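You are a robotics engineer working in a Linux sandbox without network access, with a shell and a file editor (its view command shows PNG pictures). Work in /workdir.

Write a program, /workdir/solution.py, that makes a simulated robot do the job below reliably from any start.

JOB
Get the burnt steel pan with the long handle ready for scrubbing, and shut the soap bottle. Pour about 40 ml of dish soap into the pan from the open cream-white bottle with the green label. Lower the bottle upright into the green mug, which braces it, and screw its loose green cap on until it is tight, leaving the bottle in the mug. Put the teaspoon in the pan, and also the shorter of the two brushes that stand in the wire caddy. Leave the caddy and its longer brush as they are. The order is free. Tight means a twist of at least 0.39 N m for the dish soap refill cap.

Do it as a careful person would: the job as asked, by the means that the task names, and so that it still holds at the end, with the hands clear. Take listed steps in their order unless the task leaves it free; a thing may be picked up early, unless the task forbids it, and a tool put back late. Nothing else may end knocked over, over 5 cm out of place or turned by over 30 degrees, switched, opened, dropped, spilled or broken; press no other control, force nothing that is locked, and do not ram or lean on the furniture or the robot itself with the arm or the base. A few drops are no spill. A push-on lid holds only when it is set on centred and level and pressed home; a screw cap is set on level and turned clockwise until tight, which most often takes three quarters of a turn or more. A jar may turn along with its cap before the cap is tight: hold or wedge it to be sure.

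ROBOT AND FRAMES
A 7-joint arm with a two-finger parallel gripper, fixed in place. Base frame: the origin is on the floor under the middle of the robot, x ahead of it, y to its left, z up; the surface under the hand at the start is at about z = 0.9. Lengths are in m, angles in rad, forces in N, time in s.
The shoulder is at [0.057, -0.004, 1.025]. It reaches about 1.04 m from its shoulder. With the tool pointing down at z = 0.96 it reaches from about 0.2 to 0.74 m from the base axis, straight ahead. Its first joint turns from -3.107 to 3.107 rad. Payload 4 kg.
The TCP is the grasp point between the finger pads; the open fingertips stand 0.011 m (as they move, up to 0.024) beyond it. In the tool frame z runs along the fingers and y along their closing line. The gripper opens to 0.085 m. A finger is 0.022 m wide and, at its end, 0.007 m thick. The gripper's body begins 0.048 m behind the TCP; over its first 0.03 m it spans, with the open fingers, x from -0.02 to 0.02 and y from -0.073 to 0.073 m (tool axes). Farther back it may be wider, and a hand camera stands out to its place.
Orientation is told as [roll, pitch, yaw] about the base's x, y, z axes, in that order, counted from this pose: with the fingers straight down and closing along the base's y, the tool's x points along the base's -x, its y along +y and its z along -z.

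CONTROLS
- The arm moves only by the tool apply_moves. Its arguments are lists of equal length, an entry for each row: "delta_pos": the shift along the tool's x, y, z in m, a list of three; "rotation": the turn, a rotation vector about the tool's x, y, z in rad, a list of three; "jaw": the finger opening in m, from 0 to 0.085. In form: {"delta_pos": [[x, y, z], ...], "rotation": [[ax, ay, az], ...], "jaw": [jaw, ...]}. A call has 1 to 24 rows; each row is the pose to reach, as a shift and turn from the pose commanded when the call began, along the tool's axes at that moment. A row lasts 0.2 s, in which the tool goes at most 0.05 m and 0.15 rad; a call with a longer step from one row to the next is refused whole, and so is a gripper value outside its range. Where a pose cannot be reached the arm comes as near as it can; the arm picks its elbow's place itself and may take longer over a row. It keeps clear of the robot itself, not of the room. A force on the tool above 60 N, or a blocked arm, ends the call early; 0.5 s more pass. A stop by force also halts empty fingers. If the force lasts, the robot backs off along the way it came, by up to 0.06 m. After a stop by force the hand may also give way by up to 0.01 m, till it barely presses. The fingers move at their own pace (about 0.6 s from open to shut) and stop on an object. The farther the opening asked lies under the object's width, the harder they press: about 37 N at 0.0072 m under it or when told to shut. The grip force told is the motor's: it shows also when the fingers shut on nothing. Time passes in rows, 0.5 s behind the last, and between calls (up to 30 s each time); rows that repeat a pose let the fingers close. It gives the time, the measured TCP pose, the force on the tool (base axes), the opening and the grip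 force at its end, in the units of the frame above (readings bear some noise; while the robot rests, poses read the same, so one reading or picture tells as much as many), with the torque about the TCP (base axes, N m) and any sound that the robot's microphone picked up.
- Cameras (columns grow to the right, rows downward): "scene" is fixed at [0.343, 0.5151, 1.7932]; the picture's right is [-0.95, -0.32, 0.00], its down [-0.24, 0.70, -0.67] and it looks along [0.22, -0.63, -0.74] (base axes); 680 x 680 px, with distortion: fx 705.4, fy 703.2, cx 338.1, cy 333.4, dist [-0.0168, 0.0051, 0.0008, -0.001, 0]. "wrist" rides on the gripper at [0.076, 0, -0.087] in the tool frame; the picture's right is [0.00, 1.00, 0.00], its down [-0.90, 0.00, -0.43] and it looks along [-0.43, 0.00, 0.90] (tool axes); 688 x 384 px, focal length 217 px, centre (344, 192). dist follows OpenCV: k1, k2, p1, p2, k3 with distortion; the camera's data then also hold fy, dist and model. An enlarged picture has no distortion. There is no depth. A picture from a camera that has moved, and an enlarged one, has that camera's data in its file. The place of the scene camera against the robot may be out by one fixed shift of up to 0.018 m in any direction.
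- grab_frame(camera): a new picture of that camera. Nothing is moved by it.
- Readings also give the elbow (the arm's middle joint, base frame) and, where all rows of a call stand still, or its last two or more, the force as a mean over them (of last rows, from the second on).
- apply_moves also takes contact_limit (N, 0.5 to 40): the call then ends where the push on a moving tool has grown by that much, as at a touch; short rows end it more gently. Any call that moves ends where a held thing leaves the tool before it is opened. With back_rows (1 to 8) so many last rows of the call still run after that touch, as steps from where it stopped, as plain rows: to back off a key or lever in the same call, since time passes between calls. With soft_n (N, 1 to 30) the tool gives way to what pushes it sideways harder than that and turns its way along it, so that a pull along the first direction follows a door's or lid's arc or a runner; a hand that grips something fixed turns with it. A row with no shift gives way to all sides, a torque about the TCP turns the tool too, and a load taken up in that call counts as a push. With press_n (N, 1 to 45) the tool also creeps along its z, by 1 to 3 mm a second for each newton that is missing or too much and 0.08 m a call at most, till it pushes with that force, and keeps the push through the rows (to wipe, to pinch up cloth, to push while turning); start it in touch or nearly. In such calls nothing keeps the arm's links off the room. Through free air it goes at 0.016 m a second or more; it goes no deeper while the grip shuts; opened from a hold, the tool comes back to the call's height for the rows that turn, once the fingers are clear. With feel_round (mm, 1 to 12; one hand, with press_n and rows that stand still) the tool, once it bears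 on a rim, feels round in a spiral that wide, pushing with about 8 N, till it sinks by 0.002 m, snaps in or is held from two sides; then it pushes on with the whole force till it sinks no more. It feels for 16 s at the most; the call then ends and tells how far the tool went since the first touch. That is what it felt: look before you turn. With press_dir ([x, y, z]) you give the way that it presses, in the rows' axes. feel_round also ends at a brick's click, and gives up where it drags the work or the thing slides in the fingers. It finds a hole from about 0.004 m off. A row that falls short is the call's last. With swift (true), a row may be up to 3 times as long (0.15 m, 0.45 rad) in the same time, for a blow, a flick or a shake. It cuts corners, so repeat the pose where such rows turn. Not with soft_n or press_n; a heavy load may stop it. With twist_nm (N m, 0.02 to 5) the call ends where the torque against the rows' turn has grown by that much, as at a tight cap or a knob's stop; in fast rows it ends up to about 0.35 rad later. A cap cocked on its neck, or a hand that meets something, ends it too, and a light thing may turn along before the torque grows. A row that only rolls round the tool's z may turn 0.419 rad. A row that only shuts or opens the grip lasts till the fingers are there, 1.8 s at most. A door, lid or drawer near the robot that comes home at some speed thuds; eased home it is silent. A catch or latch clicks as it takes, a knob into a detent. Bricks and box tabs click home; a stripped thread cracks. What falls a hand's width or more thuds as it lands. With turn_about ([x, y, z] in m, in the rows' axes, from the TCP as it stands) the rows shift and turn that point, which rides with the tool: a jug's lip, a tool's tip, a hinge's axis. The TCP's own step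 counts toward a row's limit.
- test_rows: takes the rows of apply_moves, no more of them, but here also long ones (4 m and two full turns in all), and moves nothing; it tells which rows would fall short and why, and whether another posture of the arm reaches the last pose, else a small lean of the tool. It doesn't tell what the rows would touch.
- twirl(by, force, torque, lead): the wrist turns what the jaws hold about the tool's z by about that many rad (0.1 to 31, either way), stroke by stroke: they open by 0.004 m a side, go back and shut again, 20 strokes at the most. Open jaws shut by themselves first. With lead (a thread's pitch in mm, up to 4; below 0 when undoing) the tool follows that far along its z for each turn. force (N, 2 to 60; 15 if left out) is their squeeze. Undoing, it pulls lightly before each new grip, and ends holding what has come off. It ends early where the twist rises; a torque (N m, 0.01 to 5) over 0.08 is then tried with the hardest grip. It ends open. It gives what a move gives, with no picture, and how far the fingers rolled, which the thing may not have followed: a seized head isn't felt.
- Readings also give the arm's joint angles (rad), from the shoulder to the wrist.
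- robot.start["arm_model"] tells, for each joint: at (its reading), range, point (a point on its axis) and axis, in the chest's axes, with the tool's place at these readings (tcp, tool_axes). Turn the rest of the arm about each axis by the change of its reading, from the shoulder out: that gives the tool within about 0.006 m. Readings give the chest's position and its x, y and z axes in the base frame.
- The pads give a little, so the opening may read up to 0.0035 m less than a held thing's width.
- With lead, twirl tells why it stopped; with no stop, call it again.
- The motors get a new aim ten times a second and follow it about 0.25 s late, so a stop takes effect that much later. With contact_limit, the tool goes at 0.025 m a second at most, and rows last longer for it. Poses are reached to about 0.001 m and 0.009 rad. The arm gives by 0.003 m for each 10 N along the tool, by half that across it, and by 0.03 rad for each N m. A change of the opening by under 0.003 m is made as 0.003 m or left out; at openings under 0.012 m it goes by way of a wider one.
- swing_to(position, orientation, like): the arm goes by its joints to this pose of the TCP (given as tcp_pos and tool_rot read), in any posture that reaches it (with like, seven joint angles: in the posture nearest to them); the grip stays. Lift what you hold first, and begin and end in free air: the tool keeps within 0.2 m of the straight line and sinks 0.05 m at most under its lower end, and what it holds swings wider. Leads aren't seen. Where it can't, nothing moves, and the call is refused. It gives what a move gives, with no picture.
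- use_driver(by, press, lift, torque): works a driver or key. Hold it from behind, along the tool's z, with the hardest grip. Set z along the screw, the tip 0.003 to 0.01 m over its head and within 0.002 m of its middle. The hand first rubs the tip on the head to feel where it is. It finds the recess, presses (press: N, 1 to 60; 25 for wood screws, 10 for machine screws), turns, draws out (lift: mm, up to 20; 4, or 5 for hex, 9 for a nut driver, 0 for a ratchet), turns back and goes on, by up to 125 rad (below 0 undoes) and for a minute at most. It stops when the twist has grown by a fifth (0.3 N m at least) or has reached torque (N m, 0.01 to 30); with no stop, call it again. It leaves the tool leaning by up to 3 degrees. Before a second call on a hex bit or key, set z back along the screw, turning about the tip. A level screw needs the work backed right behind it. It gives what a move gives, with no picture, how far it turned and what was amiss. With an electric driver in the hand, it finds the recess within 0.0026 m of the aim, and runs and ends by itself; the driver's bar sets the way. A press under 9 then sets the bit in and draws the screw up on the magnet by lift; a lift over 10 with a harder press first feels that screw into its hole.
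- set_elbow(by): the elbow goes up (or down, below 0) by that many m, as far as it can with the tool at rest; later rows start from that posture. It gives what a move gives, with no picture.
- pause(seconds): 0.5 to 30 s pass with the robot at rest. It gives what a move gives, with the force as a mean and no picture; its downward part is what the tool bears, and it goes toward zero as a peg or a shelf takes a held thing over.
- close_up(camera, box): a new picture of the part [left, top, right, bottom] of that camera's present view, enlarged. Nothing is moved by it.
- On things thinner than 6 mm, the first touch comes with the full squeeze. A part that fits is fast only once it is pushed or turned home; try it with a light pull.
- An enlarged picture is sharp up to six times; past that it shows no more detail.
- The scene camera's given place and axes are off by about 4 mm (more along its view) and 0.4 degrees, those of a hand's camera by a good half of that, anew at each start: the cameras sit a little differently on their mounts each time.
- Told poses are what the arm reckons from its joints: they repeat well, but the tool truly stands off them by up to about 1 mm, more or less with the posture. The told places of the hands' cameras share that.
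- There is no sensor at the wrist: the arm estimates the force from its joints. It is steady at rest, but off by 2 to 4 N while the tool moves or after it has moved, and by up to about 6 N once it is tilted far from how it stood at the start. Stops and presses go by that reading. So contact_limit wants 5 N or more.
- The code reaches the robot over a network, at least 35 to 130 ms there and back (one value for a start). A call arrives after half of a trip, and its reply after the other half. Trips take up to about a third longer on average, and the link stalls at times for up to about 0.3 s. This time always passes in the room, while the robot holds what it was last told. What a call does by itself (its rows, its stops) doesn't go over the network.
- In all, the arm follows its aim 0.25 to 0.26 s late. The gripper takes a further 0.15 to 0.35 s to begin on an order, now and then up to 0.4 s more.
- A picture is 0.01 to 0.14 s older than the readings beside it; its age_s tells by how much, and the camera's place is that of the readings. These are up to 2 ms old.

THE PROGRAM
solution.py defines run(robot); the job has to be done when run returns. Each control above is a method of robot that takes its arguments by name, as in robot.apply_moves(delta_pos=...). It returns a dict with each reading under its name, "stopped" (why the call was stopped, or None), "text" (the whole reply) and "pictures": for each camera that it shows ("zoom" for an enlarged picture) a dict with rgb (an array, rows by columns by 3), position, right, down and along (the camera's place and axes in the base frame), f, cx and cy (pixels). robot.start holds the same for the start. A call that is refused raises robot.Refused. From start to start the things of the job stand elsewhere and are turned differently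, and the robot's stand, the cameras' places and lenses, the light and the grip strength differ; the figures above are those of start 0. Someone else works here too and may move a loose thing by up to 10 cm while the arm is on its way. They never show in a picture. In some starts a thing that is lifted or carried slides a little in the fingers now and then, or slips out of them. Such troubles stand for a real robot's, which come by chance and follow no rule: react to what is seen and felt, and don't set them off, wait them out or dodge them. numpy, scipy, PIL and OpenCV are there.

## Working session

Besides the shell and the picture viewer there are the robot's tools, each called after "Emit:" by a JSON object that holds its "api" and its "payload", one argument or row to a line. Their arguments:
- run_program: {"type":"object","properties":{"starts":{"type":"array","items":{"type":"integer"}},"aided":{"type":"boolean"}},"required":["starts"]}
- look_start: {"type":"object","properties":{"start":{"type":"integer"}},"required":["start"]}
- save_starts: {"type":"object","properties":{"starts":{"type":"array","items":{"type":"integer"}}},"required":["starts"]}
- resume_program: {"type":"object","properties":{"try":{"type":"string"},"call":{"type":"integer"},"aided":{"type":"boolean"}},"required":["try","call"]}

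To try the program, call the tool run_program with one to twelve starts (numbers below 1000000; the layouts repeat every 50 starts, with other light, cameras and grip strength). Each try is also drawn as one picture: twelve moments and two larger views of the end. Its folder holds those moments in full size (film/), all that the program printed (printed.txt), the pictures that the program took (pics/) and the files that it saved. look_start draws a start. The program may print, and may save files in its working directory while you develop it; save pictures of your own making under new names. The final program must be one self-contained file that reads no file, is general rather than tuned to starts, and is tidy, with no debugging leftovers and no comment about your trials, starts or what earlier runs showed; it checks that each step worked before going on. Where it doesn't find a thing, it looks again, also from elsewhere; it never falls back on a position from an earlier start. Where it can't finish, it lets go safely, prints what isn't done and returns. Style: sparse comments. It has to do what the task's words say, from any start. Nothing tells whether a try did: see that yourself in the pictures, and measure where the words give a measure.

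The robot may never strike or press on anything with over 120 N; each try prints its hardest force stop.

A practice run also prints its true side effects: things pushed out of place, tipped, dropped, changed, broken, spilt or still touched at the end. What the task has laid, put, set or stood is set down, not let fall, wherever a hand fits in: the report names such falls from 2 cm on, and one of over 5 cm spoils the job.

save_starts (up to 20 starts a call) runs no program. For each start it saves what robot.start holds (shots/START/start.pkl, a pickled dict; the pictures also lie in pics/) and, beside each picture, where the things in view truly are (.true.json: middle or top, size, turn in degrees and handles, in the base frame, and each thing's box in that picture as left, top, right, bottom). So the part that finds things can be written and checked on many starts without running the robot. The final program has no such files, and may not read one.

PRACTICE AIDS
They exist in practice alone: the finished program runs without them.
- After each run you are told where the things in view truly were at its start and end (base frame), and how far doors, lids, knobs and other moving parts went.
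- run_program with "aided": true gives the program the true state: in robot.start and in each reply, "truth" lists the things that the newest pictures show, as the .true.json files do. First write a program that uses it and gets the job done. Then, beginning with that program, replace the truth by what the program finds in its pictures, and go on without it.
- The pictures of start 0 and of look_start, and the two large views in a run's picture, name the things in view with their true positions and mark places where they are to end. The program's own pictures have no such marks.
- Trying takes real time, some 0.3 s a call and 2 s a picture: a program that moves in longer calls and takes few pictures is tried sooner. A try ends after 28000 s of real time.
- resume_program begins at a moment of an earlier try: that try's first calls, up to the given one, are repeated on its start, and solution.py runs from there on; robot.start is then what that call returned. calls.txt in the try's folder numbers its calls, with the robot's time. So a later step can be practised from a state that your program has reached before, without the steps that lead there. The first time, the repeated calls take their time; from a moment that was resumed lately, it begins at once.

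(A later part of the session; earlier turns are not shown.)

Emit:
{"api": "run_program", "payload": {
  "starts": [580,581,583,585,586,589,590],
  "aided": true
}}

```text
start 580: the program ran to its end; ended at 491 s after 292 calls; force stops 0; side effects: none; picture: runs/047_start580/film.png
truly, at the start (base frame, m): dish soap refill bottle middle [0.578, -0.11, 0.995], turned -137.0 degrees; burnt milk pan middle [0.763, -0.125, 0.949], turned 90.0 degrees; used mug middle [0.229, -0.368, 0.947], turned -98.0 degrees; used teaspoon middle [0.524, -0.234, 0.907], turned 165.0 degrees; coconut fibre pot brush middle [0.763, 0.185, 1.004], turned 130.0 degrees; dish soap refill cap middle [0.48, -0.1, 0.909], turned -90.0 degrees; tap spout middle [0.673, 0.368, 1.193], turned to 0.0 degrees (shut 0.0, open 55.0); soap pump middle [0.791, 0.076, 1.051], slid to -0.0 (shut 0.0, open 0.011)
truly, at the end (base frame, m): dish soap refill bottle middle [0.233, -0.351, 1.002], turned 115.0 degrees; burnt milk pan middle [0.763, -0.125, 0.949], turned 90.0 degrees; used mug middle [0.228, -0.369, 0.947], turned -103.0 degrees; used teaspoon middle [0.77, -0.226, 0.947], turned 164.0 degrees; coconut fibre pot brush middle [0.773, -0.197, 0.957], turned 115.0 degrees; soap pump middle [0.791, 0.078, 1.051], slid to -0.0 (shut 0.0, open 0.011); pump collar middle [0.798, 0.078, 0.985], turned -91.0 degrees; soap dispenser middle [0.798, 0.078, 0.98], turned -91.0 degrees; wire hanging clip middle [0.747, 0.118, 0.935], turned -90.0 degrees; clip jaw middle [0.723, 0.117, 0.924], turned to -0.0 degrees (shut -20.0, open 24.0); greasy dinner plate middle [0.575, -0.47, 0.912], turned -90.0 degrees; wire sink caddy middle [0.805, 0.135, 0.958],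 turned -90.0 degrees; wooden dish brush middle [0.81, 0.192, 1.03], turned 145.0 degrees; striped knitted scrubber middle [0.729, 0.121, 0.86], its own corners [[0.726, 0.164, 0.813], [0.728, 0.088, 0.805], [0.735, 0.078, 0.906], [0.727, 0.152, 0.914]], 13% lying open; used teacup middle [0.8, -0.565, 0.931], turned -60.0 degrees
truly, parts that move: tap spout turns from 0 (shut) to 55 (open) degrees: 0 at the start, 0 to 0 on the way, 0 at the end; soap pump slides from 0 (shut) to 11 (open) mm: -0 at the start, -0 to -0 on the way, -0 at the end; cutlery unit drawer slides from 0 (shut) to 565 (open) mm: 0 at the start, 0 to 0 on the way, 0 at the end; clip jaw turns from -20 (shut) to 24 (open) degrees: -0 at the start, -0 to -0 on the way, -0 at the end; tap lever turns from 0 (shut) to 18 (open) degrees: 0 at the start, 0 to 0 on the way, 0 at the end; tap heat hub turns from 0 (shut) to 70 (open) degrees: -0 at the start, -0 to -0 on the way, -0 at the end
standing 297.7 0.0
The soap step was broken off: the bottle did not come up with the hand.
standing 298.3 -0.6
dose -1 109 3.3 35 298.9 268.4 True
dose -1 61 3.9 10 267.8 258.9 True
dose -1 39 3.1 3 258.9 253.8 True
hollow 0.28 None
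cap on [-0.9  0.3 -9.7] [-0.2 -0.  26.7]
twists -0.06 0 0.0
twists -0.01 6 0.47
Soap poured: 41 ml. Twist on the cap: 0.47 N m.

start 581: the program ran to its end; ended at 469 s after 297 calls; force stops 0; side effects: none; picture: runs/047_start581/film.png
truly, at the start (base frame, m): dish soap refill bottle middle [0.618, -0.038, 0.995], turned 65.0 degrees; burnt milk pan middle [0.763, -0.075, 0.949], turned 90.0 degrees; used mug middle [0.36, -0.362, 0.947], turned -80.0 degrees; used teaspoon middle [0.484, -0.175, 0.907], turned 61.0 degrees; coconut fibre pot brush middle [0.762, 0.235, 1.004], turned 130.0 degrees; dish soap refill cap middle [0.48, -0.05, 0.909], turned -90.0 degrees
truly, at the end (base frame, m): dish soap refill bottle middle [0.359, -0.345, 1.002], turned -81.0 degrees; burnt milk pan middle [0.763, -0.075, 0.949], turned 90.0 degrees; used mug middle [0.36, -0.363, 0.947], turned -86.0 degrees; used teaspoon middle [0.761, -0.162, 0.94], turned 171.0 degrees; coconut fibre pot brush middle [0.773, -0.141, 0.959], turned 111.0 degrees; soap pump middle [0.79, 0.128, 1.051], slid to -0.0 (shut 0.0, open 0.011); pump collar middle [0.798, 0.128, 0.985], turned -91.0 degrees; soap dispenser middle [0.797, 0.128, 0.98], turned -91.0 degrees; wire hanging clip middle [0.746, 0.168, 0.935], turned -90.0 degrees; clip jaw middle [0.722, 0.167, 0.924], turned to -0.0 degrees (shut -20.0, open 24.0); greasy dinner plate middle [0.575, -0.42, 0.912], turned -90.0 degrees; wire sink caddy middle [0.804, 0.185, 0.958], turned -90.0 degrees; wooden dish brush middle [0.809, 0.242, 1.03], turned 145.0 degrees; dish soap refill cap middle [0.359, -0.345, 1.092], turned -153.0 degrees; striped knitted scrubber middle [0.729, 0.171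, 0.86], its own corners [[0.726, 0.214, 0.813], [0.728, 0.138, 0.805], [0.735, 0.128, 0.906], [0.727, 0.202, 0.914]], 13% lying open; used teacup middle [0.8, -0.515, 0.931], turned -60.0 degrees
truly, parts that move: tap spout turns from 0 (shut) to 55 (open) degrees: 0 at the start, 0 to 0 on the way, 0 at the end; soap pump slides from 0 (shut) to 11 (open) mm: -0 at the start, -0 to -0 on the way, -0 at the end; cutlery unit drawer slides from 0 (shut) to 565 (open) mm: 0 at the start, 0 to 0 on the way, 0 at the end; clip jaw turns from -20 (shut) to 24 (open) degrees: -0 at the start, -0 to -0 on the way, -0 at the end; tap lever turns from 0 (shut) to 18 (open) degrees: 0 at the start, 0 to 0 on the way, 0 at the end; tap heat hub turns from 0 (shut) to 70 (open) degrees: -0 at the start, -0 to -0 on the way, -0 at the end
standing 294.5 0.0
dose -1 106 3.5 34 303.4 265.3 True
dose -1 39 3.9 3 266.5 263.4 False
The soap step was broken off: the dose is not measured out.
standing 251.3 43.2
hollow 0.29 None
cap on [-0.5  0.4 -9.7] [ 0.3  0.  26.9]
twists -0.05 0 0.0
twists 0.02 12 0.39
Soap poured: 43 ml. Twist on the cap: 0.39 N m.

start 583: the program ran to its end; ended at 457 s after 264 calls; force stops 0; side effects: none; picture: runs/047_start583/film.png
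truly, at the start (base frame, m): dish soap refill bottle middle [0.514, -0.212, 0.995], turned -72.0 degrees; burnt milk pan middle [0.815, -0.1, 0.949], turned -98.0 degrees; used mug middle [0.308, -0.397, 0.947], turned -111.0 degrees; used teaspoon middle [0.683, -0.196, 0.907], turned -100.0 degrees; coconut fibre pot brush middle [0.763, 0.235, 1.004], turned 130.0 degrees; dish soap refill cap middle [0.48, -0.05, 0.909], turned -90.0 degrees
truly, at the end (base frame, m): dish soap refill bottle middle [0.314, -0.381, 1.002], turned 53.0 degrees; burnt milk pan middle [0.814, -0.1, 0.949], turned -98.0 degrees; used mug middle [0.307, -0.397, 0.947], turned -116.0 degrees; used teaspoon middle [0.838, -0.043, 0.944], turned -172.0 degrees; coconut fibre pot brush middle [0.834, -0.013, 0.96], turned 164.0 degrees; soap pump middle [0.791, 0.127, 1.051], slid to -0.0 (shut 0.0, open 0.011); pump collar middle [0.798, 0.127, 0.985], turned -91.0 degrees; soap dispenser middle [0.798, 0.127, 0.98], turned -91.0 degrees; wooden dish brush middle [0.81, 0.241, 1.03], turned 145.0 degrees; wire sink caddy middle [0.805, 0.184, 0.958], turned -90.0 degrees; wire hanging clip middle [0.747, 0.167, 0.935], turned -90.0 degrees; clip jaw middle [0.723, 0.166, 0.924], turned to -0.0 degrees (shut -20.0, open 24.0); wooden chopping board middle [0.881, 0.31, 1.093], turned -90.0 degrees; striped knitted scrubber middle [0.729, 0.17, 0.86], its own corners [[0.726, 0.213, 0.813], [0.728, 0.138, 0.805], [0.735, 0.127, 0.906], [0.727, 0.201, 0.915]], 14% lying open; tap lever middle [0.782, 0.33, 1.033], turned to 0.0 degrees (shut 0.0, open 18.0); tap heat hub middle [0.77, 0.355, 0.997], turned to -0.0 degrees (shut 0.0, open 70.0)
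truly, parts that move: tap spout turns from 0 (shut) to 55 (open) degrees: 0 at the start, 0 to 0 on the way, 0 at the end; soap pump slides from 0 (shut) to 11 (open) mm: -0 at the start, -0 to -0 on the way, -0 at the end; cutlery unit drawer slides from 0 (shut) to 565 (open) mm: 0 at the start, 0 to 0 on the way, 0 at the end; clip jaw turns from -20 (shut) to 24 (open) degrees: -0 at the start, -0 to -0 on the way, -0 at the end; tap lever turns from 0 (shut) to 18 (open) degrees: 0 at the start, 0 to 0 on the way, 0 at the end; tap heat hub turns from 0 (shut) to 70 (open) degrees: -0 at the start, -0 to -0 on the way, -0 at the end
standing 295.8 0.0
dose 1 98 4.7 34 293.9 262.1 True
dose 1 53 4.7 8 261.5 253.8 True
hollow 0.31 None
cap on [ 0.6 -0.1 -9.4] [ 0.  -0.  26.1]
twists -0.0 0 0.0
twists -0.1 6 0.45
The spoon step was broken off: the spoon did not come up with the hand.
Soap poured: 37 ml. Twist on the cap: 0.45 N m.

start 585: the program ran to its end; ended at 471 s after 272 calls; force stops 0; side effects: none; picture: runs/047_start585/film.png
truly, at the start (base frame, m): dish soap refill bottle middle [0.354, -0.56, 0.995], turned -60.0 degrees; burnt milk pan middle [0.443, -0.705, 0.949], turned -136.0 degrees; used mug middle [0.009, -0.439, 0.947], turned -25.0 degrees; used teaspoon middle [0.243, -0.629, 0.907], turned 60.0 degrees; coconut fibre pot brush middle [0.67, -0.479, 1.004], turned 85.0 degrees; dish soap refill cap middle [0.269, -0.481, 0.909], turned -135.0 degrees
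truly, at the end (base frame, m): dish soap refill bottle middle [-0.006, -0.432, 1.002], turned 161.0 degrees; burnt milk pan middle [0.443, -0.705, 0.949], turned -136.0 degrees; used mug middle [0.009, -0.441, 0.947], turned -32.0 degrees; used teaspoon middle [0.489, -0.681, 0.946], turned 130.0 degrees; coconut fibre pot brush middle [0.513, -0.66, 0.959], turned 80.0 degrees; soap pump middle [0.614, -0.576, 1.051], slid to -0.0 (shut 0.0, open 0.011); pump collar middle [0.618, -0.581, 0.985], turned -136.0 degrees; soap dispenser middle [0.618, -0.581, 0.98], turned -136.0 degrees; wooden dish brush middle [0.707, -0.509, 1.03], turned 101.0 degrees; wire hanging clip middle [0.611, -0.516, 0.935], turned -135.0 degrees; clip jaw middle [0.593, -0.5, 0.924], turned to -0.0 degrees (shut -20.0, open 24.0); wire sink caddy middle [0.664, -0.545, 0.958], turned -135.0 degrees; striped knitted scrubber middle [0.6, -0.501, 0.86], its own corners [[0.628, -0.469, 0.813], [0.576, -0.523, 0.805], [0.574, -0.536, 0.906], [0.621, -0.478, 0.915]], 14% lying open; tap lever middle [0.751, -0.426, 1.033], turned to 0.0 degrees (shut 0.0, open 18.0); wooden chopping board middle [0.807, -0.51, 1.093], turned -135.0 degrees; tap heat hub middle [0.76, -0.4, 0.997], turned to -0.0 degrees (shut 0.0, open 70.0)
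truly, parts that move: tap spout turns from 0 (shut) to 55 (open) degrees: 0 at the start, 0 to 0 on the way, 0 at the end; soap pump slides from 0 (shut) to 11 (open) mm: -0 at the start, -0 to -0 on the way, -0 at the end; clip jaw turns from -20 (shut) to 24 (open) degrees: -0 at the start, -0 to -0 on the way, -0 at the end; tap lever turns from 0 (shut) to 18 (open) degrees: 0 at the start, 0 to 0 on the way, 0 at the end; cutlery unit drawer slides from 0 (shut) to 565 (open) mm: 0 at the start, 0 to 0 on the way, 0 at the end; tap heat hub turns from 0 (shut) to 70 (open) degrees: -0 at the start, -0 to -0 on the way, -0 at the end
standing 299.6 0.0
dose -1 103 3.9 34 300.9 272.3 True
dose 1 62 3.9 11 271.0 232.2 False
The soap step was broken off: the dose is not measured out.
standing 259.6 40.0
hollow 0.23 None
cap on [ 0.2  0.4 -9.4] [-0.1  0.  27.1]
twists -0.13 0 0.0
twists -0.12 8 0.39
Soap poured: 40 ml. Twist on the cap: 0.39 N m.

start 586: the program ran to its end; ended at 480 s after 305 calls; force stops 0; side effects: none; picture: runs/047_start586/film.png
truly, at the start (base frame, m): dish soap refill bottle middle [0.61, -0.062, 0.995], turned -10.0 degrees; burnt milk pan middle [0.813, -0.075, 0.949], turned 90.0 degrees; used mug middle [0.367, -0.133, 0.947], turned 48.0 degrees; used teaspoon middle [0.572, -0.146, 0.907], turned 173.0 degrees; coconut fibre pot brush middle [0.813, 0.235, 1.004], turned 130.0 degrees; dish soap refill cap middle [0.53, -0.05, 0.909], turned -90.0 degrees
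truly, at the end (base frame, m): dish soap refill bottle middle [0.356, -0.146, 1.002], turned -119.0 degrees; burnt milk pan middle [0.813, -0.075, 0.949], turned 90.0 degrees; used mug middle [0.37, -0.135, 0.947], turned 39.0 degrees; used teaspoon middle [0.816, -0.176, 0.945], turned 167.0 degrees; coconut fibre pot brush middle [0.823, -0.145, 0.957], turned 122.0 degrees; soap pump middle [0.841, 0.127, 1.051], slid to -0.0 (shut 0.0, open 0.011); pump collar middle [0.848, 0.127, 0.985], turned -91.0 degrees; soap dispenser middle [0.848, 0.127, 0.98], turned -91.0 degrees; wire hanging clip middle [0.797, 0.168, 0.935], turned -90.0 degrees; clip jaw middle [0.773, 0.167, 0.924], turned to -0.0 degrees (shut -20.0, open 24.0); greasy dinner plate middle [0.625, -0.42, 0.912], turned -90.0 degrees; wooden dish brush middle [0.86, 0.241, 1.03], turned 145.0 degrees; wire sink caddy middle [0.855, 0.184, 0.958], turned -90.0 degrees; dish soap refill cap middle [0.356, -0.146, 1.092], turned -124.0 degrees; used teacup middle [0.85, -0.515, 0.931], turned -60.0 degrees; striped knitted scrubber middle [0.779, 0.17, 0.86], its own corners [[0.776, 0.213, 0.813], [0.777, 0.138, 0.805], [0.785, 0.127, 0.906], [0.778, 0.201, 0.915]], 14% lying open
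truly, parts that move: tap spout turns from 0 (shut) to 55 (open) degrees: 0 at the start, 0 to 0 on the way, 0 at the end; cutlery unit drawer slides from 0 (shut) to 565 (open) mm: 0 at the start, 0 to 0 on the way, 0 at the end; soap pump slides from 0 (shut) to 11 (open) mm: -0 at the start, -0 to -0 on the way, -0 at the end; clip jaw turns from -20 (shut) to 24 (open) degrees: -0 at the start, -0 to -0 on the way, -0 at the end; tap lever turns from 0 (shut) to 18 (open) degrees: 0 at the start, 0 to 0 on the way, 0 at the end; tap heat hub turns from 0 (shut) to 70 (open) degrees: -0 at the start, -0 to -0 on the way, -0 at the end
standing 297.0 0.0
dose -1 105 3.7 35 295.8 264.0 True
dose -1 57 3.7 8 264.6 242.4 False
The soap step was broken off: the dose is not measured out.
standing 259.6 37.5
hollow 0.34 None
The cap step was broken off: the cap did not come up with the hand.
hollow 0.24 None
cap on [-0.9  0.6 -9.7] [ 0.4 -0.  26.6]
twists 0.11 0 0.0
twists 0.13 6 0.58
Soap poured: 37 ml. Twist on the cap: 0.58 N m.

start 589: the program ran to its end; ended at 546 s after 319 calls; force stops 0; side effects: none; picture: runs/047_start589/film.png
truly, at the start (base frame, m): dish soap refill bottle middle [0.643, -0.229, 0.995], turned -107.0 degrees; burnt milk pan middle [0.881, -0.09, 0.949], turned 74.0 degrees; used mug middle [0.333, -0.059, 0.947], turned 61.0 degrees; used teaspoon middle [0.523, -0.175, 0.907], turned -77.0 degrees; coconut fibre pot brush middle [0.812, 0.235, 1.004], turned 130.0 degrees; dish soap refill cap middle [0.53, -0.05, 0.909], turned -90.0 degrees
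truly, at the end (base frame, m): dish soap refill bottle middle [0.324, -0.074, 1.002], turned -154.0 degrees; burnt milk pan middle [0.881, -0.09, 0.949], turned 74.0 degrees; used mug middle [0.334, -0.06, 0.947], turned 56.0 degrees; used teaspoon middle [0.865, -0.177, 0.941], turned 176.0 degrees; coconut fibre pot brush middle [0.87, -0.154, 0.959], turned 115.0 degrees; soap pump middle [0.841, 0.128, 1.051], slid to -0.0 (shut 0.0, open 0.011); pump collar middle [0.848, 0.127, 0.985], turned -91.0 degrees; soap dispenser middle [0.848, 0.127, 0.98], turned -91.0 degrees; clip jaw middle [0.773, 0.167, 0.924], turned to -0.0 degrees (shut -20.0, open 24.0); wire hanging clip middle [0.797, 0.168, 0.935], turned -90.0 degrees; greasy dinner plate middle [0.625, -0.42, 0.912], turned -90.0 degrees; wooden dish brush middle [0.86, 0.241, 1.03], turned 145.0 degrees; wire sink caddy middle [0.855, 0.185, 0.958], turned -90.0 degrees; striped knitted scrubber middle [0.778, 0.17, 0.86], its own corners [[0.776, 0.213, 0.813], [0.778, 0.138, 0.805], [0.785, 0.127, 0.906], [0.777, 0.201, 0.915]], 14% lying open; dish soap refill cap middle [0.324, -0.074, 1.092], turned -63.0 degrees; used teacup middle [0.85, -0.515, 0.931], turned -60.0 degrees
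truly, parts that move: tap spout turns from 0 (shut) to 55 (open) degrees: 0 at the start, 0 to 0 on the way, 0 at the end; soap pump slides from 0 (shut) to 11 (open) mm: -0 at the start, -0 to -0 on the way, -0 at the end; clip jaw turns from -20 (shut) to 24 (open) degrees: -0 at the start, -0 to -0 on the way, -0 at the end; tap lever turns from 0 (shut) to 18 (open) degrees: 0 at the start, 0 to 0 on the way, 0 at the end; tap heat hub turns from 0 (shut) to 70 (open) degrees: -0 at the start, -0 to -0 on the way, -0 at the end
standing 297.0 0.0
dose -1 105 3.5 34 297.7 252.6 False
The soap step was broken off: the dose is not measured out.
standing 267.8 29.2
dose -1 55 4.5 9 268.4 251.9 False
The soap step was broken off: the dose is not measured out.
standing 255.7 41.3
hollow 0.3 None
cap on [-0.2 -0.  -9.4] [ 0.8  0.  27.2]
twists 0.03 0 0.0
twists 0.0 6 0.46
Soap poured: 41 ml. Twist on the cap: 0.46 N m.

start 590: the program ran to its end; ended at 505 s after 286 calls; force stops 0; side effects: none; picture: runs/047_start590/film.png
truly, at the start (base frame, m): dish soap refill bottle middle [0.673, -0.224, 0.995], turned -142.0 degrees; burnt milk pan middle [0.813, -0.175, 0.949], turned 90.0 degrees; used mug middle [0.357, -0.243, 0.947], turned -93.0 degrees; used teaspoon middle [0.495, -0.279, 0.907], turned -25.0 degrees; coconut fibre pot brush middle [0.812, 0.135, 1.004], turned 130.0 degrees; dish soap refill cap middle [0.53, -0.15, 0.909], turned -90.0 degrees; tap spout middle [0.723, 0.318, 1.193], turned to 0.0 degrees (shut 0.0, open 55.0)
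truly, at the end (base frame, m): dish soap refill bottle middle [0.365, -0.224, 1.002], turned 146.0 degrees; burnt milk pan middle [0.813, -0.175, 0.949], turned 90.0 degrees; used mug middle [0.358, -0.24, 0.947], turned -113.0 degrees; used teaspoon middle [0.811, -0.253, 0.937], turned -4.0 degrees; coconut fibre pot brush middle [0.823, -0.236, 0.962], turned 103.0 degrees; soap pump middle [0.84, 0.028, 1.051], slid to -0.0 (shut 0.0, open 0.011); pump collar middle [0.847, 0.028, 0.985], turned -91.0 degrees; soap dispenser middle [0.847, 0.028, 0.98], turned -91.0 degrees; wire hanging clip middle [0.796, 0.068, 0.935], turned -90.0 degrees; clip jaw middle [0.772, 0.067, 0.924], turned to -0.0 degrees (shut -20.0, open 24.0); dish soap refill cap middle [0.365, -0.224, 1.092], turned -112.0 degrees; wooden dish brush middle [0.859, 0.142, 1.03], turned 145.0 degrees; wire sink caddy middle [0.854, 0.085, 0.958], turned -90.0 degrees; greasy dinner plate middle [0.625, -0.52, 0.912], turned -90.0 degrees; striped knitted scrubber middle [0.779, 0.07, 0.859], its own corners [[0.776, 0.114, 0.813], [0.778, 0.038, 0.805], [0.785, 0.027, 0.906], [0.777, 0.102, 0.914]], 13% lying open
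truly, parts that move: tap spout turns from 0 (shut) to 55 (open) degrees: 0 at the start, 0 to 0 on the way, 0 at the end; soap pump slides from 0 (shut) to 11 (open) mm: -0 at the start, -0 to -0 on the way, -0 at the end; clip jaw turns from -20 (shut) to 24 (open) degrees: -0 at the start, -0 to -0 on the way, -0 at the end; tap lever turns from 0 (shut) to 18 (open) degrees: 0 at the start, 0 to 0 on the way, 0 at the end; tap heat hub turns from 0 (shut) to 70 (open) degrees: -0 at the start, -0 to -0 on the way, -0 at the end
standing 297.7 0.0
dose 1 101 4.3 35 296.4 253.2 False
The soap step was broken off: the dose is not measured out.
standing 262.1 35.6
dose 1 32 4.7 2 263.4 256.4 True
hollow 0.2 None
cap on [-0.2 -0.2 -9.6] [-1.5 -0.  22.9]
twists 0.07 0 0.0
twists 0.06 6 0.45
Soap poured: 42 ml. Twist on the cap: 0.45 N m.
```

```bash
cd /workdir/dev && cp final_046.py ../solution.py; cat tws.py; for s in 581 585 586; do echo == $s; awk '/palm_round/ {f=1} f' ../runs/047_start$s/log.txt | grep -E "twist|bottle\[|cap\[" | cut -c1-60,150-330 | sed -n 1,70p; done; grep -h "^standing .* 0.0$" ../runs/0[34]*/printed.txt | awk '{print $2}' | sort -n | tr '\n' ' '
```

```text
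import sys,re,glob
import numpy as np
for d in sorted(sum([glob.glob('/workdir/runs/%s*/log.txt'%a) for a in sys.argv[2:]],[])):
    b=c=m=None;o=[]
    for l in open(d):
        for k,y in re.findall(r'(bottle|cap|mug)\[[^]]*\] y(-?\d+)',l):
            if k=='bottle': b=int(y)
            elif k=='cap': c=int(y)
            else: m=int(y)
        if l.startswith('  twist '):
            n=[float(x) for x in re.findall(r'-?\d+\.?\d*(?:e[-+]\d+)?',l)]
            o.append((b,c,m,*n))
    if not o: continue
    o=np.array(o,float);N=int(sys.argv[1])
    if N: 
        print(d[14:26]);print('\n'.join(' rel%d b%d m%d T(%.2f %.2f %.2f) F(%.0f %.0f %.0f) d(%.1f %.1f %.1f)'%((r[1]-r[0])%360,r[0],*r[2:]) for r in o[-N:]))
    else:
        w=lambda x:(x+180)%360-180
        L=o[-5:]
        print(d[14:26],'n',len(o),'free %.2f±%.2f'%(np.median(o[:8,5]),o[:8,5].std()),'end %.2f±%.2f'%(L[:,5].mean(),L[:,5].std()),'F %.0f'%L[:,8].mean(),'Fxy',L[:,6:8].mean(0).round(),'last5 dcap %d dbot %d dmug %d'%tuple(w(o[-1,[1,0,2]]-o[-6,[1,0,2]])),'all dbot %d'%w(o[-1,0]-o[0,0]))
== 581
157 274.8 apply_moves cap/palm_round/feel/go p[0.3585, -0.34 as much as was aske  bottle[0.359, -0.345, 1.002] y45 t0
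158 277.0 apply_moves cap/palm_round p[0.36, -0.347, 1.054] 
159 277.9 apply_moves cap/palm_round/notch p[0.3598, -0.346646, 1.094] y156 t0
  twist [0.07 0.28 0.  ] [-1.8  2.  48.8] [ 1.6 -1.2  1.7]
160 278.9 apply_moves cap/palm_round/notch p[0.3595, -0.3465
  twist [0.32 0.13 0.05] [-2.   0.8 49.7] [ 1.3 -1.1  1.6]
161 279.9 apply_moves cap/palm_round/notch p[0.3593, -0.3464
  twist [ 0.2   0.09 -0.02] [-2.4  1.3 52.7] [ 1.1 -1.   1.3
162 280.9 apply_moves cap/palm_round/notch p[0.3593, -0.3464
  twist [-0.07  0.09 -0.1 ] [-1.1  2.2 53.7] [ 1.1 -1.   1.2
163 281.9 apply_moves cap/palm_round/notch p[0.3592, -0.3464
  twist [-0.01  0.1  -0.03] [-1.1  2.  53.4] [ 1.  -1.   1.1
164 282.9 apply_moves cap/palm_round/notch p[0.3592, -0.346346, 1.093] y116 t0
  twist [ 0.05  0.11 -0.01] [-0.5  2.1 52.9] [ 1.  -0.9  1. 
165 283.9 apply_moves cap/palm_round/notch p[0.3589, -0.346,
  twist [-0.01  0.39  0.09] [ 1.4  1.3 52.7] [ 0.7 -0.6  0.9
166 284.9 apply_moves cap/palm_round/notch p[0.3588, -0.3461
  twist [ 0.03  0.31 -0.03] [ 1.5  0.7 55. ] [ 0.6 -0.7  0.8
167 285.9 apply_moves cap/palm_round/notch p[0.3589, -0.3457
  twist [0.05 0.33 0.07] [ 1.9  0.8 52.7] [ 0.7 -0.3  1.1]
168 286.9 apply_moves cap/palm_round/notch p[0.3589, -0.3456
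  twist [0.3  0.17 0.12] [ 0.9 -0.7 54.9] [ 0.7 -0.2  1.1]
169 287.9 apply_moves cap/palm_round/notch p[0.3588, -0.3457
  twist [ 0.2  -0.09 -0.03] [-0.4  0.5 55. ] [ 0.6 -0.3  1. 
170 288.9 apply_moves cap/palm_round/notch p[0.3587, -0.3455
  twist [0.14 0.12 0.02] [ 1.1  0.5 52.9] [ 0.5 -0.1  0.9]
171 290.0 apply_moves cap/palm_round/notch p[0.3587, -0.3457
  twist [ 0.    0.3  -0.06] [ 1.9  1.5 54.3] [ 0.5 -0.3  0.8
172 291.0 apply_moves cap/palm_round/notch p[0.3588, -0.3456
  twist [-0.12  0.22 -0.08] [ 1.2  1.5 54.7] [ 0.6 -0.2  0.7
173 292.0 apply_moves cap/palm_round/notch p[0.3586, -0.3456
  twist [-0.04  0.2   0.03] [ 2.1  1.4 55.4] [ 0.4 -0.2  0.6
174 292.9 apply_moves cap/palm_round/notch p[0.3581, -0.3456
  twist [0.05 0.04 0.03] [ 3.2  0.3 53.4] [-0.1 -0.2  0.4]
175 293.9 apply_moves cap/palm_round/notch p[0.3584, -0.3458
  twist [-0.1   0.16  0.09] [ 1.4  1.8 53.7] [ 0.2 -0.4  0.3
176 294.9 apply_moves cap/palm_round/notch p[0.3586, -0.3456
  twist [0.13 0.18 0.05] [ 1.4  0.6 56.2] [ 0.4 -0.2  0.2]
177 295.9 apply_moves cap/palm_round/notch p[0.3584, -0.3457
  twist [ 0.   -0.04  0.05] [ 1.4  1.1 53.1] [ 0.2 -0.3  0.2
178 296.8 apply_moves cap/palm_round/notch p[0.358, -0.3455,6, 1.092] y4 t0
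  twist [-0.11  0.14 -0.02] [ 3.4  1.5 53.7] [-0.2 -0.1  0.1
  twists -0.05 0 0.0
179 298.8 apply_moves cap/withdraw/go p[0.3577, -0.3454, 1.11.092] y4 t0
198 335.8 apply_moves cap/palm_round/notch p[0.3607, -0.347,
  twist [-0.17  0.15  0.17] [-1.7  3.4 49.5] [ 2.1 -1.6  0. 
199 336.8 apply_moves cap/palm_round/notch p[0.3604, -0.3467
  twist [0.21 0.18 0.16] [-0.5  0.7 49.7] [ 1.8 -1.3 -0.1]
200 337.8 apply_moves cap/palm_round/notch p[0.3603, -0.3468
  twist [0.03 0.12 0.43] [-0.8  1.9 51.6] [ 1.7 -1.4 -0.3]
201 338.7 apply_moves cap/palm_round/notch p[0.3602, -0.3465346, 1.092] y-27 t0
  twist [0.14 0.5  0.36] [ 1.5 -0.6 53.2] [ 1.6 -1.1 -0.3]
202 339.7 apply_moves cap/palm_round/notch p[0.3599, -0.3465363, 0.947] y-82 t0 cap[0.359, -0.346, 1.092] y-36 t0
  twist [0.26 0.24 0.35] [ 1.5 -0.7 52.5] [ 1.3 -1.1 -0.4]
203 340.7 apply_moves cap/palm_round/notch p[0.3596, -0.3464346, 1.092] y-44 t0
  twist [0.18 0.37 0.58] [ 2.  -1.2 52.3] [ 1.  -1.  -0.3]
204 341.7 apply_moves cap/palm_round/notch p[0.3592, -0.3466346, 1.092] y-51 t0
  twist [0.18 0.14 0.47] [ 1.3 -0.8 53.7] [ 0.6 -1.2 -0.4]
205 342.6 apply_moves cap/palm_round/notch p[0.3592, -0.3464363, 0.947] y-83 t0 cap[0.359, -0.346, 1.092] y-59 t0
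  twist [0.47 0.01 0.4 ] [ 0.6 -2.2 53.8] [ 0.6 -1.  -0.4]
206 343.6 apply_moves cap/palm_round/notch p[0.3589, -0.346446, 1.092] y-67 t0
  twist [0.15 0.   0.23] [ 0.5 -0.7 53.9] [ 0.3 -1.  -0.4]
207 344.6 apply_moves cap/palm_round/notch p[0.3586, -0.3463346, 1.092] y-75 t0
  twist [0.04 0.07 0.23] [ 0.5 -1.1 54.2] [-0.  -0.9 -0.4]
208 345.6 apply_moves cap/palm_round/notch p[0.3585, -0.346,.345, 1.092] y-83 t0
  twist [ 0.08 -0.06  0.34] [-0.9 -0.8 56. ] [-0.1 -0.6 -0.4
209 346.6 apply_moves cap/palm_round/notch p[0.3584, -0.34580.363, 0.947] y-84 t0 cap[0.359, -0.345, 1.092] y-91 t0
  twist [-0.08 -0.2   0.28] [-1.  -1.3 54.9] [-0.2 -0.4 -0.4
210 347.6 apply_moves cap/palm_round/notch p[0.3583, -0.34590.345, 1.092] y-98 t0
  twist [-0.13 -0.28  0.29] [-1.5 -1.  55.8] [-0.3 -0.5 -0.4
== 585
149 277.5 apply_moves cap/palm_round p[-0.0072, -0.4337, 1.02, 1.094] y117 t0
150 278.5 apply_moves cap/palm_round/notch p[-0.0081, -0.434 -0.433, 1.094] y109 t0
  twist [-0.33 -0.2  -0.03] [-2.7  5.  48.7] [-1.  -2.6  1.7
151 279.6 apply_moves cap/palm_round/notch p[-0.0073, -0.433 -0.433, 1.094] y101 t0
  twist [-0.21 -0.19 -0.18] [-2.2  4.3 51.8] [-0.2 -2.1  1.5
152 280.6 apply_moves cap/palm_round/notch p[-0.0074, -0.433
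  twist [-0.44 -0.12 -0.29] [-2.4  3.8 52.6] [-0.3 -1.7  1.4
153 281.7 apply_moves cap/palm_round/notch p[-0.0074, -0.433
  twist [-0.26  0.15 -0.09] [-2.2  3.1 53.7] [-0.3 -1.7  1.3
154 282.7 apply_moves cap/palm_round/notch p[-0.0076, -0.433
  twist [-0.23 -0.12 -0.19] [-3.2  3.2 54.2] [-0.5 -1.4  1.1
155 283.8 apply_moves cap/palm_round/notch p[-0.0076, -0.432
  twist [-0.29  0.18  0.03] [-2.   2.9 53.5] [-0.5 -1.3  1. 
156 284.8 apply_moves cap/palm_round/notch p[-0.0074, -0.432
  twist [ 0.04 -0.19 -0.16] [-3.3  0.5 52.7] [-0.3 -0.9  0.9
157 285.8 apply_moves cap/palm_round/notch p[-0.0073, -0.432
  twist [-0.06  0.05 -0.31] [-2.1  0.8 52.3] [-0.2 -0.9  0.9
158 286.9 apply_moves cap/palm_round/notch p[-0.0076, -0.432432, 1.093] y45 t0
  twist [-0.23 -0.4  -0.12] [-2.3  1.6 54.1] [-0.5 -0.9  0.8
159 288.0 apply_moves cap/palm_round/notch p[-0.0075, -0.432
  twist [-0.01 -0.04 -0.11] [-2.2  1.4 55.1] [-0.4 -0.9  0.7
160 289.0 apply_moves cap/palm_round/notch p[-0.0073, -0.431
  twist [-0.22  0.09 -0.05] [-1.   0.  52.2] [-0.2  0.1  0.8
161 290.1 apply_moves cap/palm_round/notch p[-0.0072, -0.431 -0.432, 1.093] y21 t0
  twist [-0.07 -0.13 -0.11] [-1.5  0.1 54.9] [-0.1 -0.   0.7
162 291.2 apply_moves cap/palm_round/notch p[-0.0073, -0.431 -0.432, 1.093] y13 t0
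  twist [-0.09 -0.23 -0.23] [-2.   0.9 53.9] [-0.2 -0.   0.6
163 292.3 apply_moves cap/palm_round/notch p[-0.0073, -0.431, -0.432, 1.093] y5 t0
  twist [ 0.   -0.35 -0.24] [-2.4 -0.2 54.2] [-0.2  0.1  0.5
164 293.3 apply_moves cap/palm_round/notch p[-0.0071, -0.431 -0.432, 1.093] y-3 t0
  twist [-0.41 -0.3  -0.16] [-3.1  3.4 53.2] [-0.  -0.3  0.4
165 294.4 apply_moves cap/palm_round/notch p[-0.0072, -0.431, -0.432, 1.093] y-11 t0
  twist [-0.04 -0.2  -0.1 ] [-1.  -0.3 53.6] [-0.1 -0.   0.3
166 295.6 apply_moves cap/palm_round/notch p[-0.0069, -0.431
  twist [-0.52 -0.21 -0.06] [-0.7  1.5 53.5] [ 0.2 -0.   0. 
167 296.7 apply_moves cap/palm_round/notch p[-0.0069, -0.4313, 1.092] y-27 t0
  twist [-0.55  0.08 -0.16] [ 0.8  2.  54. ] [ 0.2 -0.2 -0.1
168 297.8 apply_moves cap/palm_round/notch p[-0.0068, -0.431
  twist [-0.24 -0.08 -0.09] [-0.1  1.5 56.1] [ 0.3 -0.1 -0.1
169 298.9 apply_moves cap/palm_round/notch p[-0.0068, -0.431
  twist [-0.41  0.03 -0.18] [ 0.1  1.3 54. ] [ 0.3 -0.3 -0.2
  twists -0.13 0 0.0
170 300.9 apply_moves cap/withdraw/go p[-0.0067, -0.4317, 1.
187 337.4 apply_moves cap/palm_round/feel/go p[-0.0061, -0.4as much as was aske  cap[-0.007, -0.432, 1.092] y-43 t0
188 339.6 apply_moves cap/palm_round p[-0.006, -0.4345, 1.05
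189 340.7 apply_moves cap/palm_round/notch p[-0.0061, -0.434 -0.433, 1.092] y-52 t0
  twist [-0.24 -0.02 -0.13] [-0.6  3.2 48.8] [ 0.1 -2.   0.2
190 341.7 apply_moves cap/palm_round/notch p[-0.006, -0.4345
  twist [-0.46 -0.1  -0.03] [-2.   4.1 51.8] [ 0.2 -2.   0. 
191 342.8 apply_moves cap/palm_round/notch p[-0.0059, -0.434-0.433, 1.092] y-67 t0
  twist [-0.56 -0.34 -0.1 ] [-3.   3.5 50.3] [ 0.3 -1.7  0. 
192 343.8 apply_moves cap/palm_round/notch p[-0.0062, -0.434 -0.433, 1.092] y-75 t0
  twist [-0.11 -0.04  0.09] [-2.   0.9 52.8] [ 0.  -1.7 -0.4
193 344.9 apply_moves cap/palm_round/notch p[-0.0064, -0.434-0.44, 0.947] y-27 t0 cap[-0.006, -0.432, 1.092] y-83 t0
  twist [ 0.02 -0.02  0.42] [-0.4  0.8 52.1] [-0.2 -1.6 -0.4
194 345.9 apply_moves cap/palm_round/notch p[-0.0063, -0.433, -0.432, 1.092] y-91 t0
  twist [-0.21 -0.05  0.26] [-1.9  1.2 53.9] [-0.1 -1.3 -0.4
195 347.0 apply_moves cap/palm_round/notch p[-0.0066, -0.433, -0.432, 1.092] y-99 t0
  twist [-0.33 -0.03  0.2 ] [-2.6  1.9 52.9] [-0.4 -0.7 -0.6
196 348.1 apply_moves cap/palm_round/notch p[-0.0067, -0.433 -0.44, 0.947] y-28 t0 cap[-0.006, -0.432, 1.092] y-106 t0
  twist [-0.46 -0.03  0.29] [-2.2  2.1 53.2] [-0.5 -1.  -0.6
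197 349.1 apply_moves cap/palm_round/notch p[-0.0067, -0.433, -0.432, 1.092] y-114 t0
  twist [-0.13  0.02  0.32] [-2.5  0.4 54.9] [-0.5 -0.8 -0.6
198 350.2 apply_moves cap/palm_round/notch p[-0.0069, -0.433 -0.441, 0.947] y-28 t0 cap[-0.006, -0.432, 1.092] y-122 t0
  twist [-0.23  0.08  0.44] [-1.9  2.4 54.7] [-0.7 -0.6 -0.6
199 351.2 apply_moves cap/palm_round/notch p[-0.0063, -0.433-0.441, 0.947] y-29 t0 cap[-0.005, -0.432, 1.092] y-130 t0
  twist [-0.24 -0.06  0.4 ] [-3.5  0.6 53.4] [-0.1 -0.5 -0.6
200 352.5 apply_moves cap/palm_round/notch p[-0.0068, -0.432, -0.432, 1.092] y-138 t0
  twist [-0.3  -0.13  0.12] [-2.9  0.2 55.1] [-0.6 -0.2 -0.6
201 353.5 apply_moves cap/palm_round/notch p[-0.0064, -0.432 -0.441, 0.947] y-30 t0 cap[-0.005, -0.432, 1.092] y-146 t0
== 586
176 301.2 apply_moves cap/palm_round/notch p[0.3577, -0.1504
  twist [0.23 0.24 0.19] [-1.9  0.1 50.9] [ 2.  -0.9  2.1]
177 302.2 apply_moves cap/palm_round/notch p[0.3574, -0.1505
  twist [0.14 0.19 0.15] [-2.  -0.7 51.2] [ 1.7 -1.   2. ]
178 303.2 apply_moves cap/palm_round/notch p[0.3573, -0.1508, 1.094] y162 t0
  twist [0.18 0.15 0.15] [-1.2  0.1 53.4] [ 1.6 -1.3  1.9]
179 304.1 apply_moves cap/palm_round/notch p[0.3566, -0.1509
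  twist [0.1  0.32 0.18] [ 0.6  0.  53.7] [ 0.9 -1.4  1.7]
180 305.1 apply_moves cap/palm_round/notch p[0.3567, -0.1506
  twist [0.03 0.22 0.19] [-0.8 -2.3 54. ] [ 1.  -1.1  1.6]
181 306.1 apply_moves cap/palm_round/notch p[0.3564, -0.1506
  twist [ 0.24 -0.05  0.09] [-1.4 -2.4 54.3] [ 0.7 -1.1  1.5
182 307.1 apply_moves cap/palm_round/notch p[0.3561, -0.1505, 1.093] y129 t0
  twist [0.36 0.31 0.18] [ 0.3 -2.8 54.3] [ 0.4 -1.   1.4]
183 308.1 apply_moves cap/palm_round/notch p[0.3561, -0.1501.148, 1.093] y122 t0
  twist [0.22 0.31 0.17] [ 1.3 -2.3 55.2] [ 0.4 -0.6  1.3]
184 309.0 apply_moves cap/palm_round/notch p[0.356, -0.1501,.148, 1.093] y114 t0
  twist [0.28 0.34 0.12] [-0.5 -2.4 51.4] [ 0.3 -0.6  1.3]
185 310.0 apply_moves cap/palm_round/notch p[0.3557, -0.1501
  twist [ 0.19  0.14 -0.04] [-0.7 -1.3 55.5] [ 0.  -0.6  1.1
186 311.0 apply_moves cap/palm_round/notch p[0.3555, -0.1498
  twist [0.3  0.17 0.19] [-0.5 -2.9 54.4] [-0.2 -0.3  1.3]
187 312.0 apply_moves cap/palm_round/notch p[0.3557, -0.14980.148, 1.093] y90 t0
  twist [0.34 0.01 0.26] [-1.7 -2.2 53.5] [ 0.  -0.3  1.2]
188 313.0 apply_moves cap/palm_round/notch p[0.3557, -0.1497
  twist [ 0.28 -0.1   0.14] [-2.6 -2.  55.2] [ 0.  -0.2  1.1
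189 314.1 apply_moves cap/palm_round/notch p[0.3556, -0.1496
  twist [ 0.27 -0.03  0.08] [-1.6 -1.4 53.4] [-0.1 -0.1  1. 
190 315.0 apply_moves cap/palm_round/notch p[0.3556, -0.1493
  twist [0.28 0.3  0.18] [-1.1 -1.4 54.9] [-0.1  0.2  0.9]
191 316.0 apply_moves cap/palm_round/notch p[0.3551, -0.1492
  twist [0.56 0.11 0.23] [-1.5 -3.  55.5] [-0.6  0.3  0.6]
192 317.0 apply_moves cap/palm_round/notch p[0.3552, -0.1494
  twist [ 0.2  -0.07  0.1 ] [-3.2  0.  54. ] [-0.5  0.1  0.5
193 318.0 apply_moves cap/palm_round/notch p[0.3553, -0.1489
  twist [ 0.26 -0.2   0.26] [-3.3 -1.  52.5] [-0.4  0.6  0.5
194 319.0 apply_moves cap/palm_round/notch p[0.3553, -0.1488
  twist [0.2  0.02 0.11] [-1.9 -0.5 54.7] [-0.4  0.7  0.3]
195 319.9 apply_moves cap/palm_round/notch p[0.3553, -0.149,
  twist [0.37 0.11 0.17] [-2.  -0.1 55.4] [-0.4  0.5  0.3]
  twists 0.11 0 0.0
196 321.9 apply_moves cap/withdraw/go p[0.3571, -0.1477, 1.1
217 360.1 apply_moves cap/palm_round p[0.3593, -0.1492, 1.051.092] y26 t0
218 361.1 apply_moves cap/palm_round/notch p[0.3591, -0.1497
  twist [0.14 0.17 0.14] [-2.5  1.5 50.4] [ 2.  -1.4  0.5]
219 362.1 apply_moves cap/palm_round/notch p[0.3589, -0.1491
  twist [0.07 0.01 0.14] [-2.2  0.7 51.7] [ 1.8 -0.8  0.3]
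220 363.1 apply_moves cap/palm_round/notch p[0.3591, -0.1491.149, 1.092] y2 t0
  twist [0.02 0.05 0.31] [-2.3  0.4 54.3] [ 2.  -0.8  0.2]
221 364.1 apply_moves cap/palm_round/notch p[0.3588, -0.14920.149, 1.092] y-6 t0
  twist [0.36 0.11 0.43] [-0.3 -0.9 54.6] [ 1.7 -0.9  0.2]
222 365.0 apply_moves cap/palm_round/notch p[0.3586, -0.149,.135, 0.947] y48 t0 cap[0.356, -0.148, 1.092] y-14 t0
  twist [0.24 0.21 0.7 ] [-0.3 -1.1 54.9] [ 1.5 -0.7  0.2]
223 366.0 apply_moves cap/palm_round/notch p[0.3585, -0.149,.148, 1.092] y-21 t0
  twist [0.32 0.   0.59] [-0.9 -1.2 53.3] [ 1.4 -0.7  0.2]
224 367.0 apply_moves cap/palm_round/notch p[0.3577, -0.1495.148, 1.092] y-29 t0
  twist [0.15 0.08 0.54] [-0.8 -0.8 54.5] [ 0.6 -1.2  0. ]
225 368.0 apply_moves cap/palm_round/notch p[0.3578, -0.1494.135, 0.947] y47 t0 cap[0.356, -0.148, 1.092] y-37 t0
  twist [ 0.23 -0.06  0.75] [-1.1 -1.5 55.2] [ 0.7 -1.1  0. 
226 369.0 apply_moves cap/palm_round/notch p[0.3575, -0.1494.148, 1.092] y-45 t0
  twist [ 0.13 -0.07  0.69] [-1.4 -1.9 54.2] [ 0.4 -1.1  0. 
227 369.9 apply_moves cap/palm_round/notch p[0.3571, -0.14890.135, 0.947] y46 t0 cap[0.356, -0.147, 1.092] y-53 t0
  twist [ 0.2  -0.15  0.53] [-1.8 -2.1 54.7] [ 0.  -0.6 -0.1
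228 370.9 apply_moves cap/palm_round/notch p[0.3574, -0.14870.147, 1.092] y-60 t0
  twist [0.21 0.1  0.65] [-0.5 -2.2 53.6] [ 0.3 -0.4 -0.2]
229 371.9 apply_moves cap/palm_round/notch p[0.3572, -0.14880.135, 0.947] y45 t0 cap[0.356, -0.147, 1.092] y-69 t0
  twist [0.38 0.04 0.63] [-1.  -3.7 55.2] [ 0.1 -0.5 -0.1]
230 372.9 apply_moves cap/palm_round/notch p[0.357, -0.1486,.135, 0.947] y44 t0 cap[0.356, -0.147, 1.092] y-77 t0
  twist [0.06 0.14 0.69] [-0.5 -2.5 53.7] [-0.1 -0.3 -0.2]
231 373.9 apply_moves cap/palm_round/notch p[0.3566, -0.1483.135, 0.947] y43 t0 cap[0.356, -0.146, 1.092] y-84 t0
292.0 292.6 293.2 293.2 293.9 293.9 293.9 293.9 293.9 293.9 294.5 294.5 294.5 294.5 294.5 294.5 295.1 295.1 295.1 295.1 295.1 295.1 295.1 295.1 295.1 295.1 295.1 295.1 295.1 295.1 295.1 295.8 295.8 295.8 295.8 296.4 296.4 296.4 296.4 296.4 297.0 297.0 297.0 297.0 297.0 297.0 297.0 297.0 297.0 297.7 297.7 297.7 297.7 297.7 297.7 298.3 298.3 298.3 298.3 298.9 298.9 299.6 299.6 
```

```bash
cd /workdir/dev && cat > creep.py <<'E'
import re,glob,sys
import numpy as np
w=lambda x:(x+180)%360-180
out=[]
for d in sorted(sum([glob.glob('/workdir/runs/%s*/log.txt'%a) for a in sys.argv[1:]],[])):
    b=c=m=None;o=[]
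    for l in open(d):
        for k,y in re.findall(r'(bottle|cap|mug)\[[^]]*\] y(-?\d+)',l):
            if k=='bottle': b=int(y)
            elif k=='cap': c=int(y)
            else: m=int(y)
        if l.startswith('  twist '):
            o.append((b,c,m,*[float(x) for x in re.findall(r'-?\d+\.?\d*(?:e[-+]\d+)?',l)]))
    if len(o)<10: continue
    o=np.array(o,float)
    db=w(np.diff(o[:,0]));dc=w(np.diff(o[:,1]));dm=w(np.diff(o[:,2]))
    spin=(db<-4)&(np.abs(db-dc)<3);free=(np.abs(db)<1)&(dc<-4)
    if spin.sum()<3: print(d[14:26],'no spin');continue
    free[max(np.flatnonzero(spin)[0]-4,0):]=False
    T=o[1:,5]
    t=T[spin].mean()-T[free].mean();se=np.hypot(T[spin].std(ddof=1)/spin.sum()**.5,T[free].std(ddof=1)/free.sum()**.5)
    out.append((t,se,-dm[spin].mean(),spin.sum()))
    print(d[14:26],'spin',spin.sum(),'free',free.sum(),'twist %.2f±%.2f'%(t,se),'mug/notch %.2f'%-dm[spin].mean(),'F %.1f'%o[1:,8][spin].mean())
o=np.array(out);print('n',len(o),'mean %.3f sd %.3f, expected sd from noise %.3f'%(o[:,0].mean(),o[:,0].std(ddof=1),np.sqrt((o[:,1]**2).mean())),'corr with mug creep %.2f'%np.corrcoef(o[:,0],o[:,2])[0,1])
E
python3 creep.py 039 040 043 044 045 047
```

```text
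040_start432 spin 5 free 7 twist 0.49±0.03 mug/notch 0.40 F 53.7
040_start441 spin 12 free 7 twist 0.41±0.03 mug/notch 0.33 F 53.8
040_start442 spin 5 free 8 twist 0.46±0.03 mug/notch 0.40 F 54.5
040_start443 spin 5 free 8 twist 0.36±0.04 mug/notch 0.40 F 54.8
040_start444 spin 4 free 9 twist 0.42±0.07 mug/notch 0.25 F 54.1
040_start445 spin 4 free 8 twist 0.56±0.05 mug/notch 0.25 F 53.4
040_start446 spin 5 free 8 twist 0.42±0.04 mug/notch 0.20 F 54.2
040_start447 spin 4 free 8 twist 0.48±0.07 mug/notch 0.25 F 54.6
040_start448 spin 5 free 7 twist 0.44±0.03 mug/notch 0.60 F 53.8
040_start449 spin 5 free 7 twist 0.42±0.06 mug/notch 0.60 F 53.9
043_start560 spin 5 free 7 twist 0.50±0.03 mug/notch 0.40 F 53.5
043_start567 spin 4 free 8 twist 0.55±0.07 mug/notch 0.75 F 54.1
043_start571 no spin
045_start560 spin 11 free 17 twist 0.40±0.02 mug/notch 0.36 F 54.3
045_start567 spin 9 free 19 twist 0.54±0.04 mug/notch 0.44 F 54.8
045_start571 spin 10 free 18 twist 0.50±0.04 mug/notch 1.10 F 54.1
045_start572 spin 9 free 20 twist 0.53±0.04 mug/notch 0.56 F 54.5
045_start573 spin 10 free 18 twist 0.46±0.05 mug/notch 0.40 F 54.4
045_start574 spin 9 free 17 twist 0.45±0.02 mug/notch 0.33 F 53.7
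045_start575 spin 10 free 18 twist 0.40±0.02 mug/notch 0.40 F 54.2
045_start576 spin 11 free 17 twist 0.53±0.03 mug/notch 0.27 F 54.2
045_start577 spin 10 free 19 twist 0.46±0.04 mug/notch 0.70 F 54.5
045_start578 spin 9 free 19 twist 0.44±0.03 mug/notch 0.33 F 54.1
047_start580 spin 8 free 19 twist 0.48±0.03 mug/notch 0.25 F 54.5
047_start581 spin 15 free 18 twist 0.37±0.03 mug/notch 0.27 F 54.5
047_start583 spin 10 free 19 twist 0.41±0.04 mug/notch 0.30 F 54.5
047_start585 spin 15 free 17 twist 0.45±0.03 mug/notch 0.40 F 54.2
047_start586 spin 13 free 19 twist 0.50±0.03 mug/notch 0.62 F 54.5
047_start589 spin 9 free 19 twist 0.42±0.03 mug/notch 0.33 F 53.9
047_start590 spin 11 free 18 twist 0.44±0.03 mug/notch 1.64 F 54.7
n 29 mean 0.458 sd 0.052, expected sd from noise 0.040 corr with mug creep 0.15
```

```bash
cd /workdir && cmp solution.py dev/final_046.py && grep -n "#" solution.py && grep -n -i -E "start [0-9]|trial|earlier|debug|TODO|pickle|import os|import sys" solution.py; tail -45 solution.py
```

```text
16:# Sizes of the things; heights count from each thing's foot.
24:# The soap runs at RUNNINESS times the cube of what stands over the lip (ml and s).
25:# Of the level's fall right after a dose, the share FILM is still on the bottle's wall.
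776:# For each thing: its score in wide pictures, and the least score that is worth a closer look.
1061:# For each thing: the height of its top, the camera's distance from that, and half the width of its close-up.
1064:# Azimuth, reach, facing and tilt of the hand for pictures of the whole counter; the second round looks from elsewhere.
1316:        # The same shift from the same place is an alarm that a look from above has since disproved.
1592:        # Near pictures aren't asked again where they have once missed a thing that had not moved.
1856:        # A longer strain could turn the mug along.
        self.arm.load = beads(middle - 0.06 * along, middle + 0.03 * along, 0.008, 8)
        self.lay(middle - (SPOON_L / 2 - 0.003) * along, along, 0.6, -0.022)
        if not self.stowed("spoon"):
            raise Trouble("the spoon is not seen in the pan")

    def brush(self):
        if self.stowed("brush"):
            return
        axis = self.eyes.standing_brush()
        middle, way = self.take_rod("brush") if axis is None else self.draw_brush(axis)
        along = way * np.sign(way[0])
        self.arm.load = np.vstack([beads(middle - 0.07 * way, middle + 0.02 * way, BRUSH_R, 8),
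                                   [*(middle + 0.054 * way), 0.02]])
        self.lay(middle - (BRUSH_L / 2 - 0.003) * along + [0, 0, 0.007], along, 0.5, 0.01)
        if not self.stowed("brush"):
            raise Trouble("the brush is not seen in the pan")

    def attempt(self, step, tries):
        """Runs a step till it works; gives the last trouble where it never does."""
        troubles = (Trouble, ValueError, self.arm.robot.Refused)
        for _ in range(tries):
            try:
                return step()
            except troubles as trouble:
                last = trouble
                print(f"The {step.__name__} step was broken off: {trouble}.")
            with contextlib.suppress(*troubles):
                self.let_go()
        return last


def run(robot):
    job = Job(robot)
    trouble = job.attempt(job.eyes.survey, 3)
    if trouble:
        print(f"Nothing is done: {trouble}.")
        return
    for step, tries, task in ((job.soap, 10, "pouring the soap and standing the bottle in the mug"),
                              (job.cap, 6, "screwing the cap on"), (job.spoon, 6, "putting the teaspoon in the pan"),
                              (job.brush, 6, "putting the short brush in the pan")):
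        trouble = job.attempt(step, tries)
        if trouble:
            print(f"Not done: {task} ({trouble}).")
    job.attempt(job.let_go, 1)
    print(f"Soap poured: {job.poured:.0f} ml. Twist on the cap: {job.twist():.2f} N m.")
```

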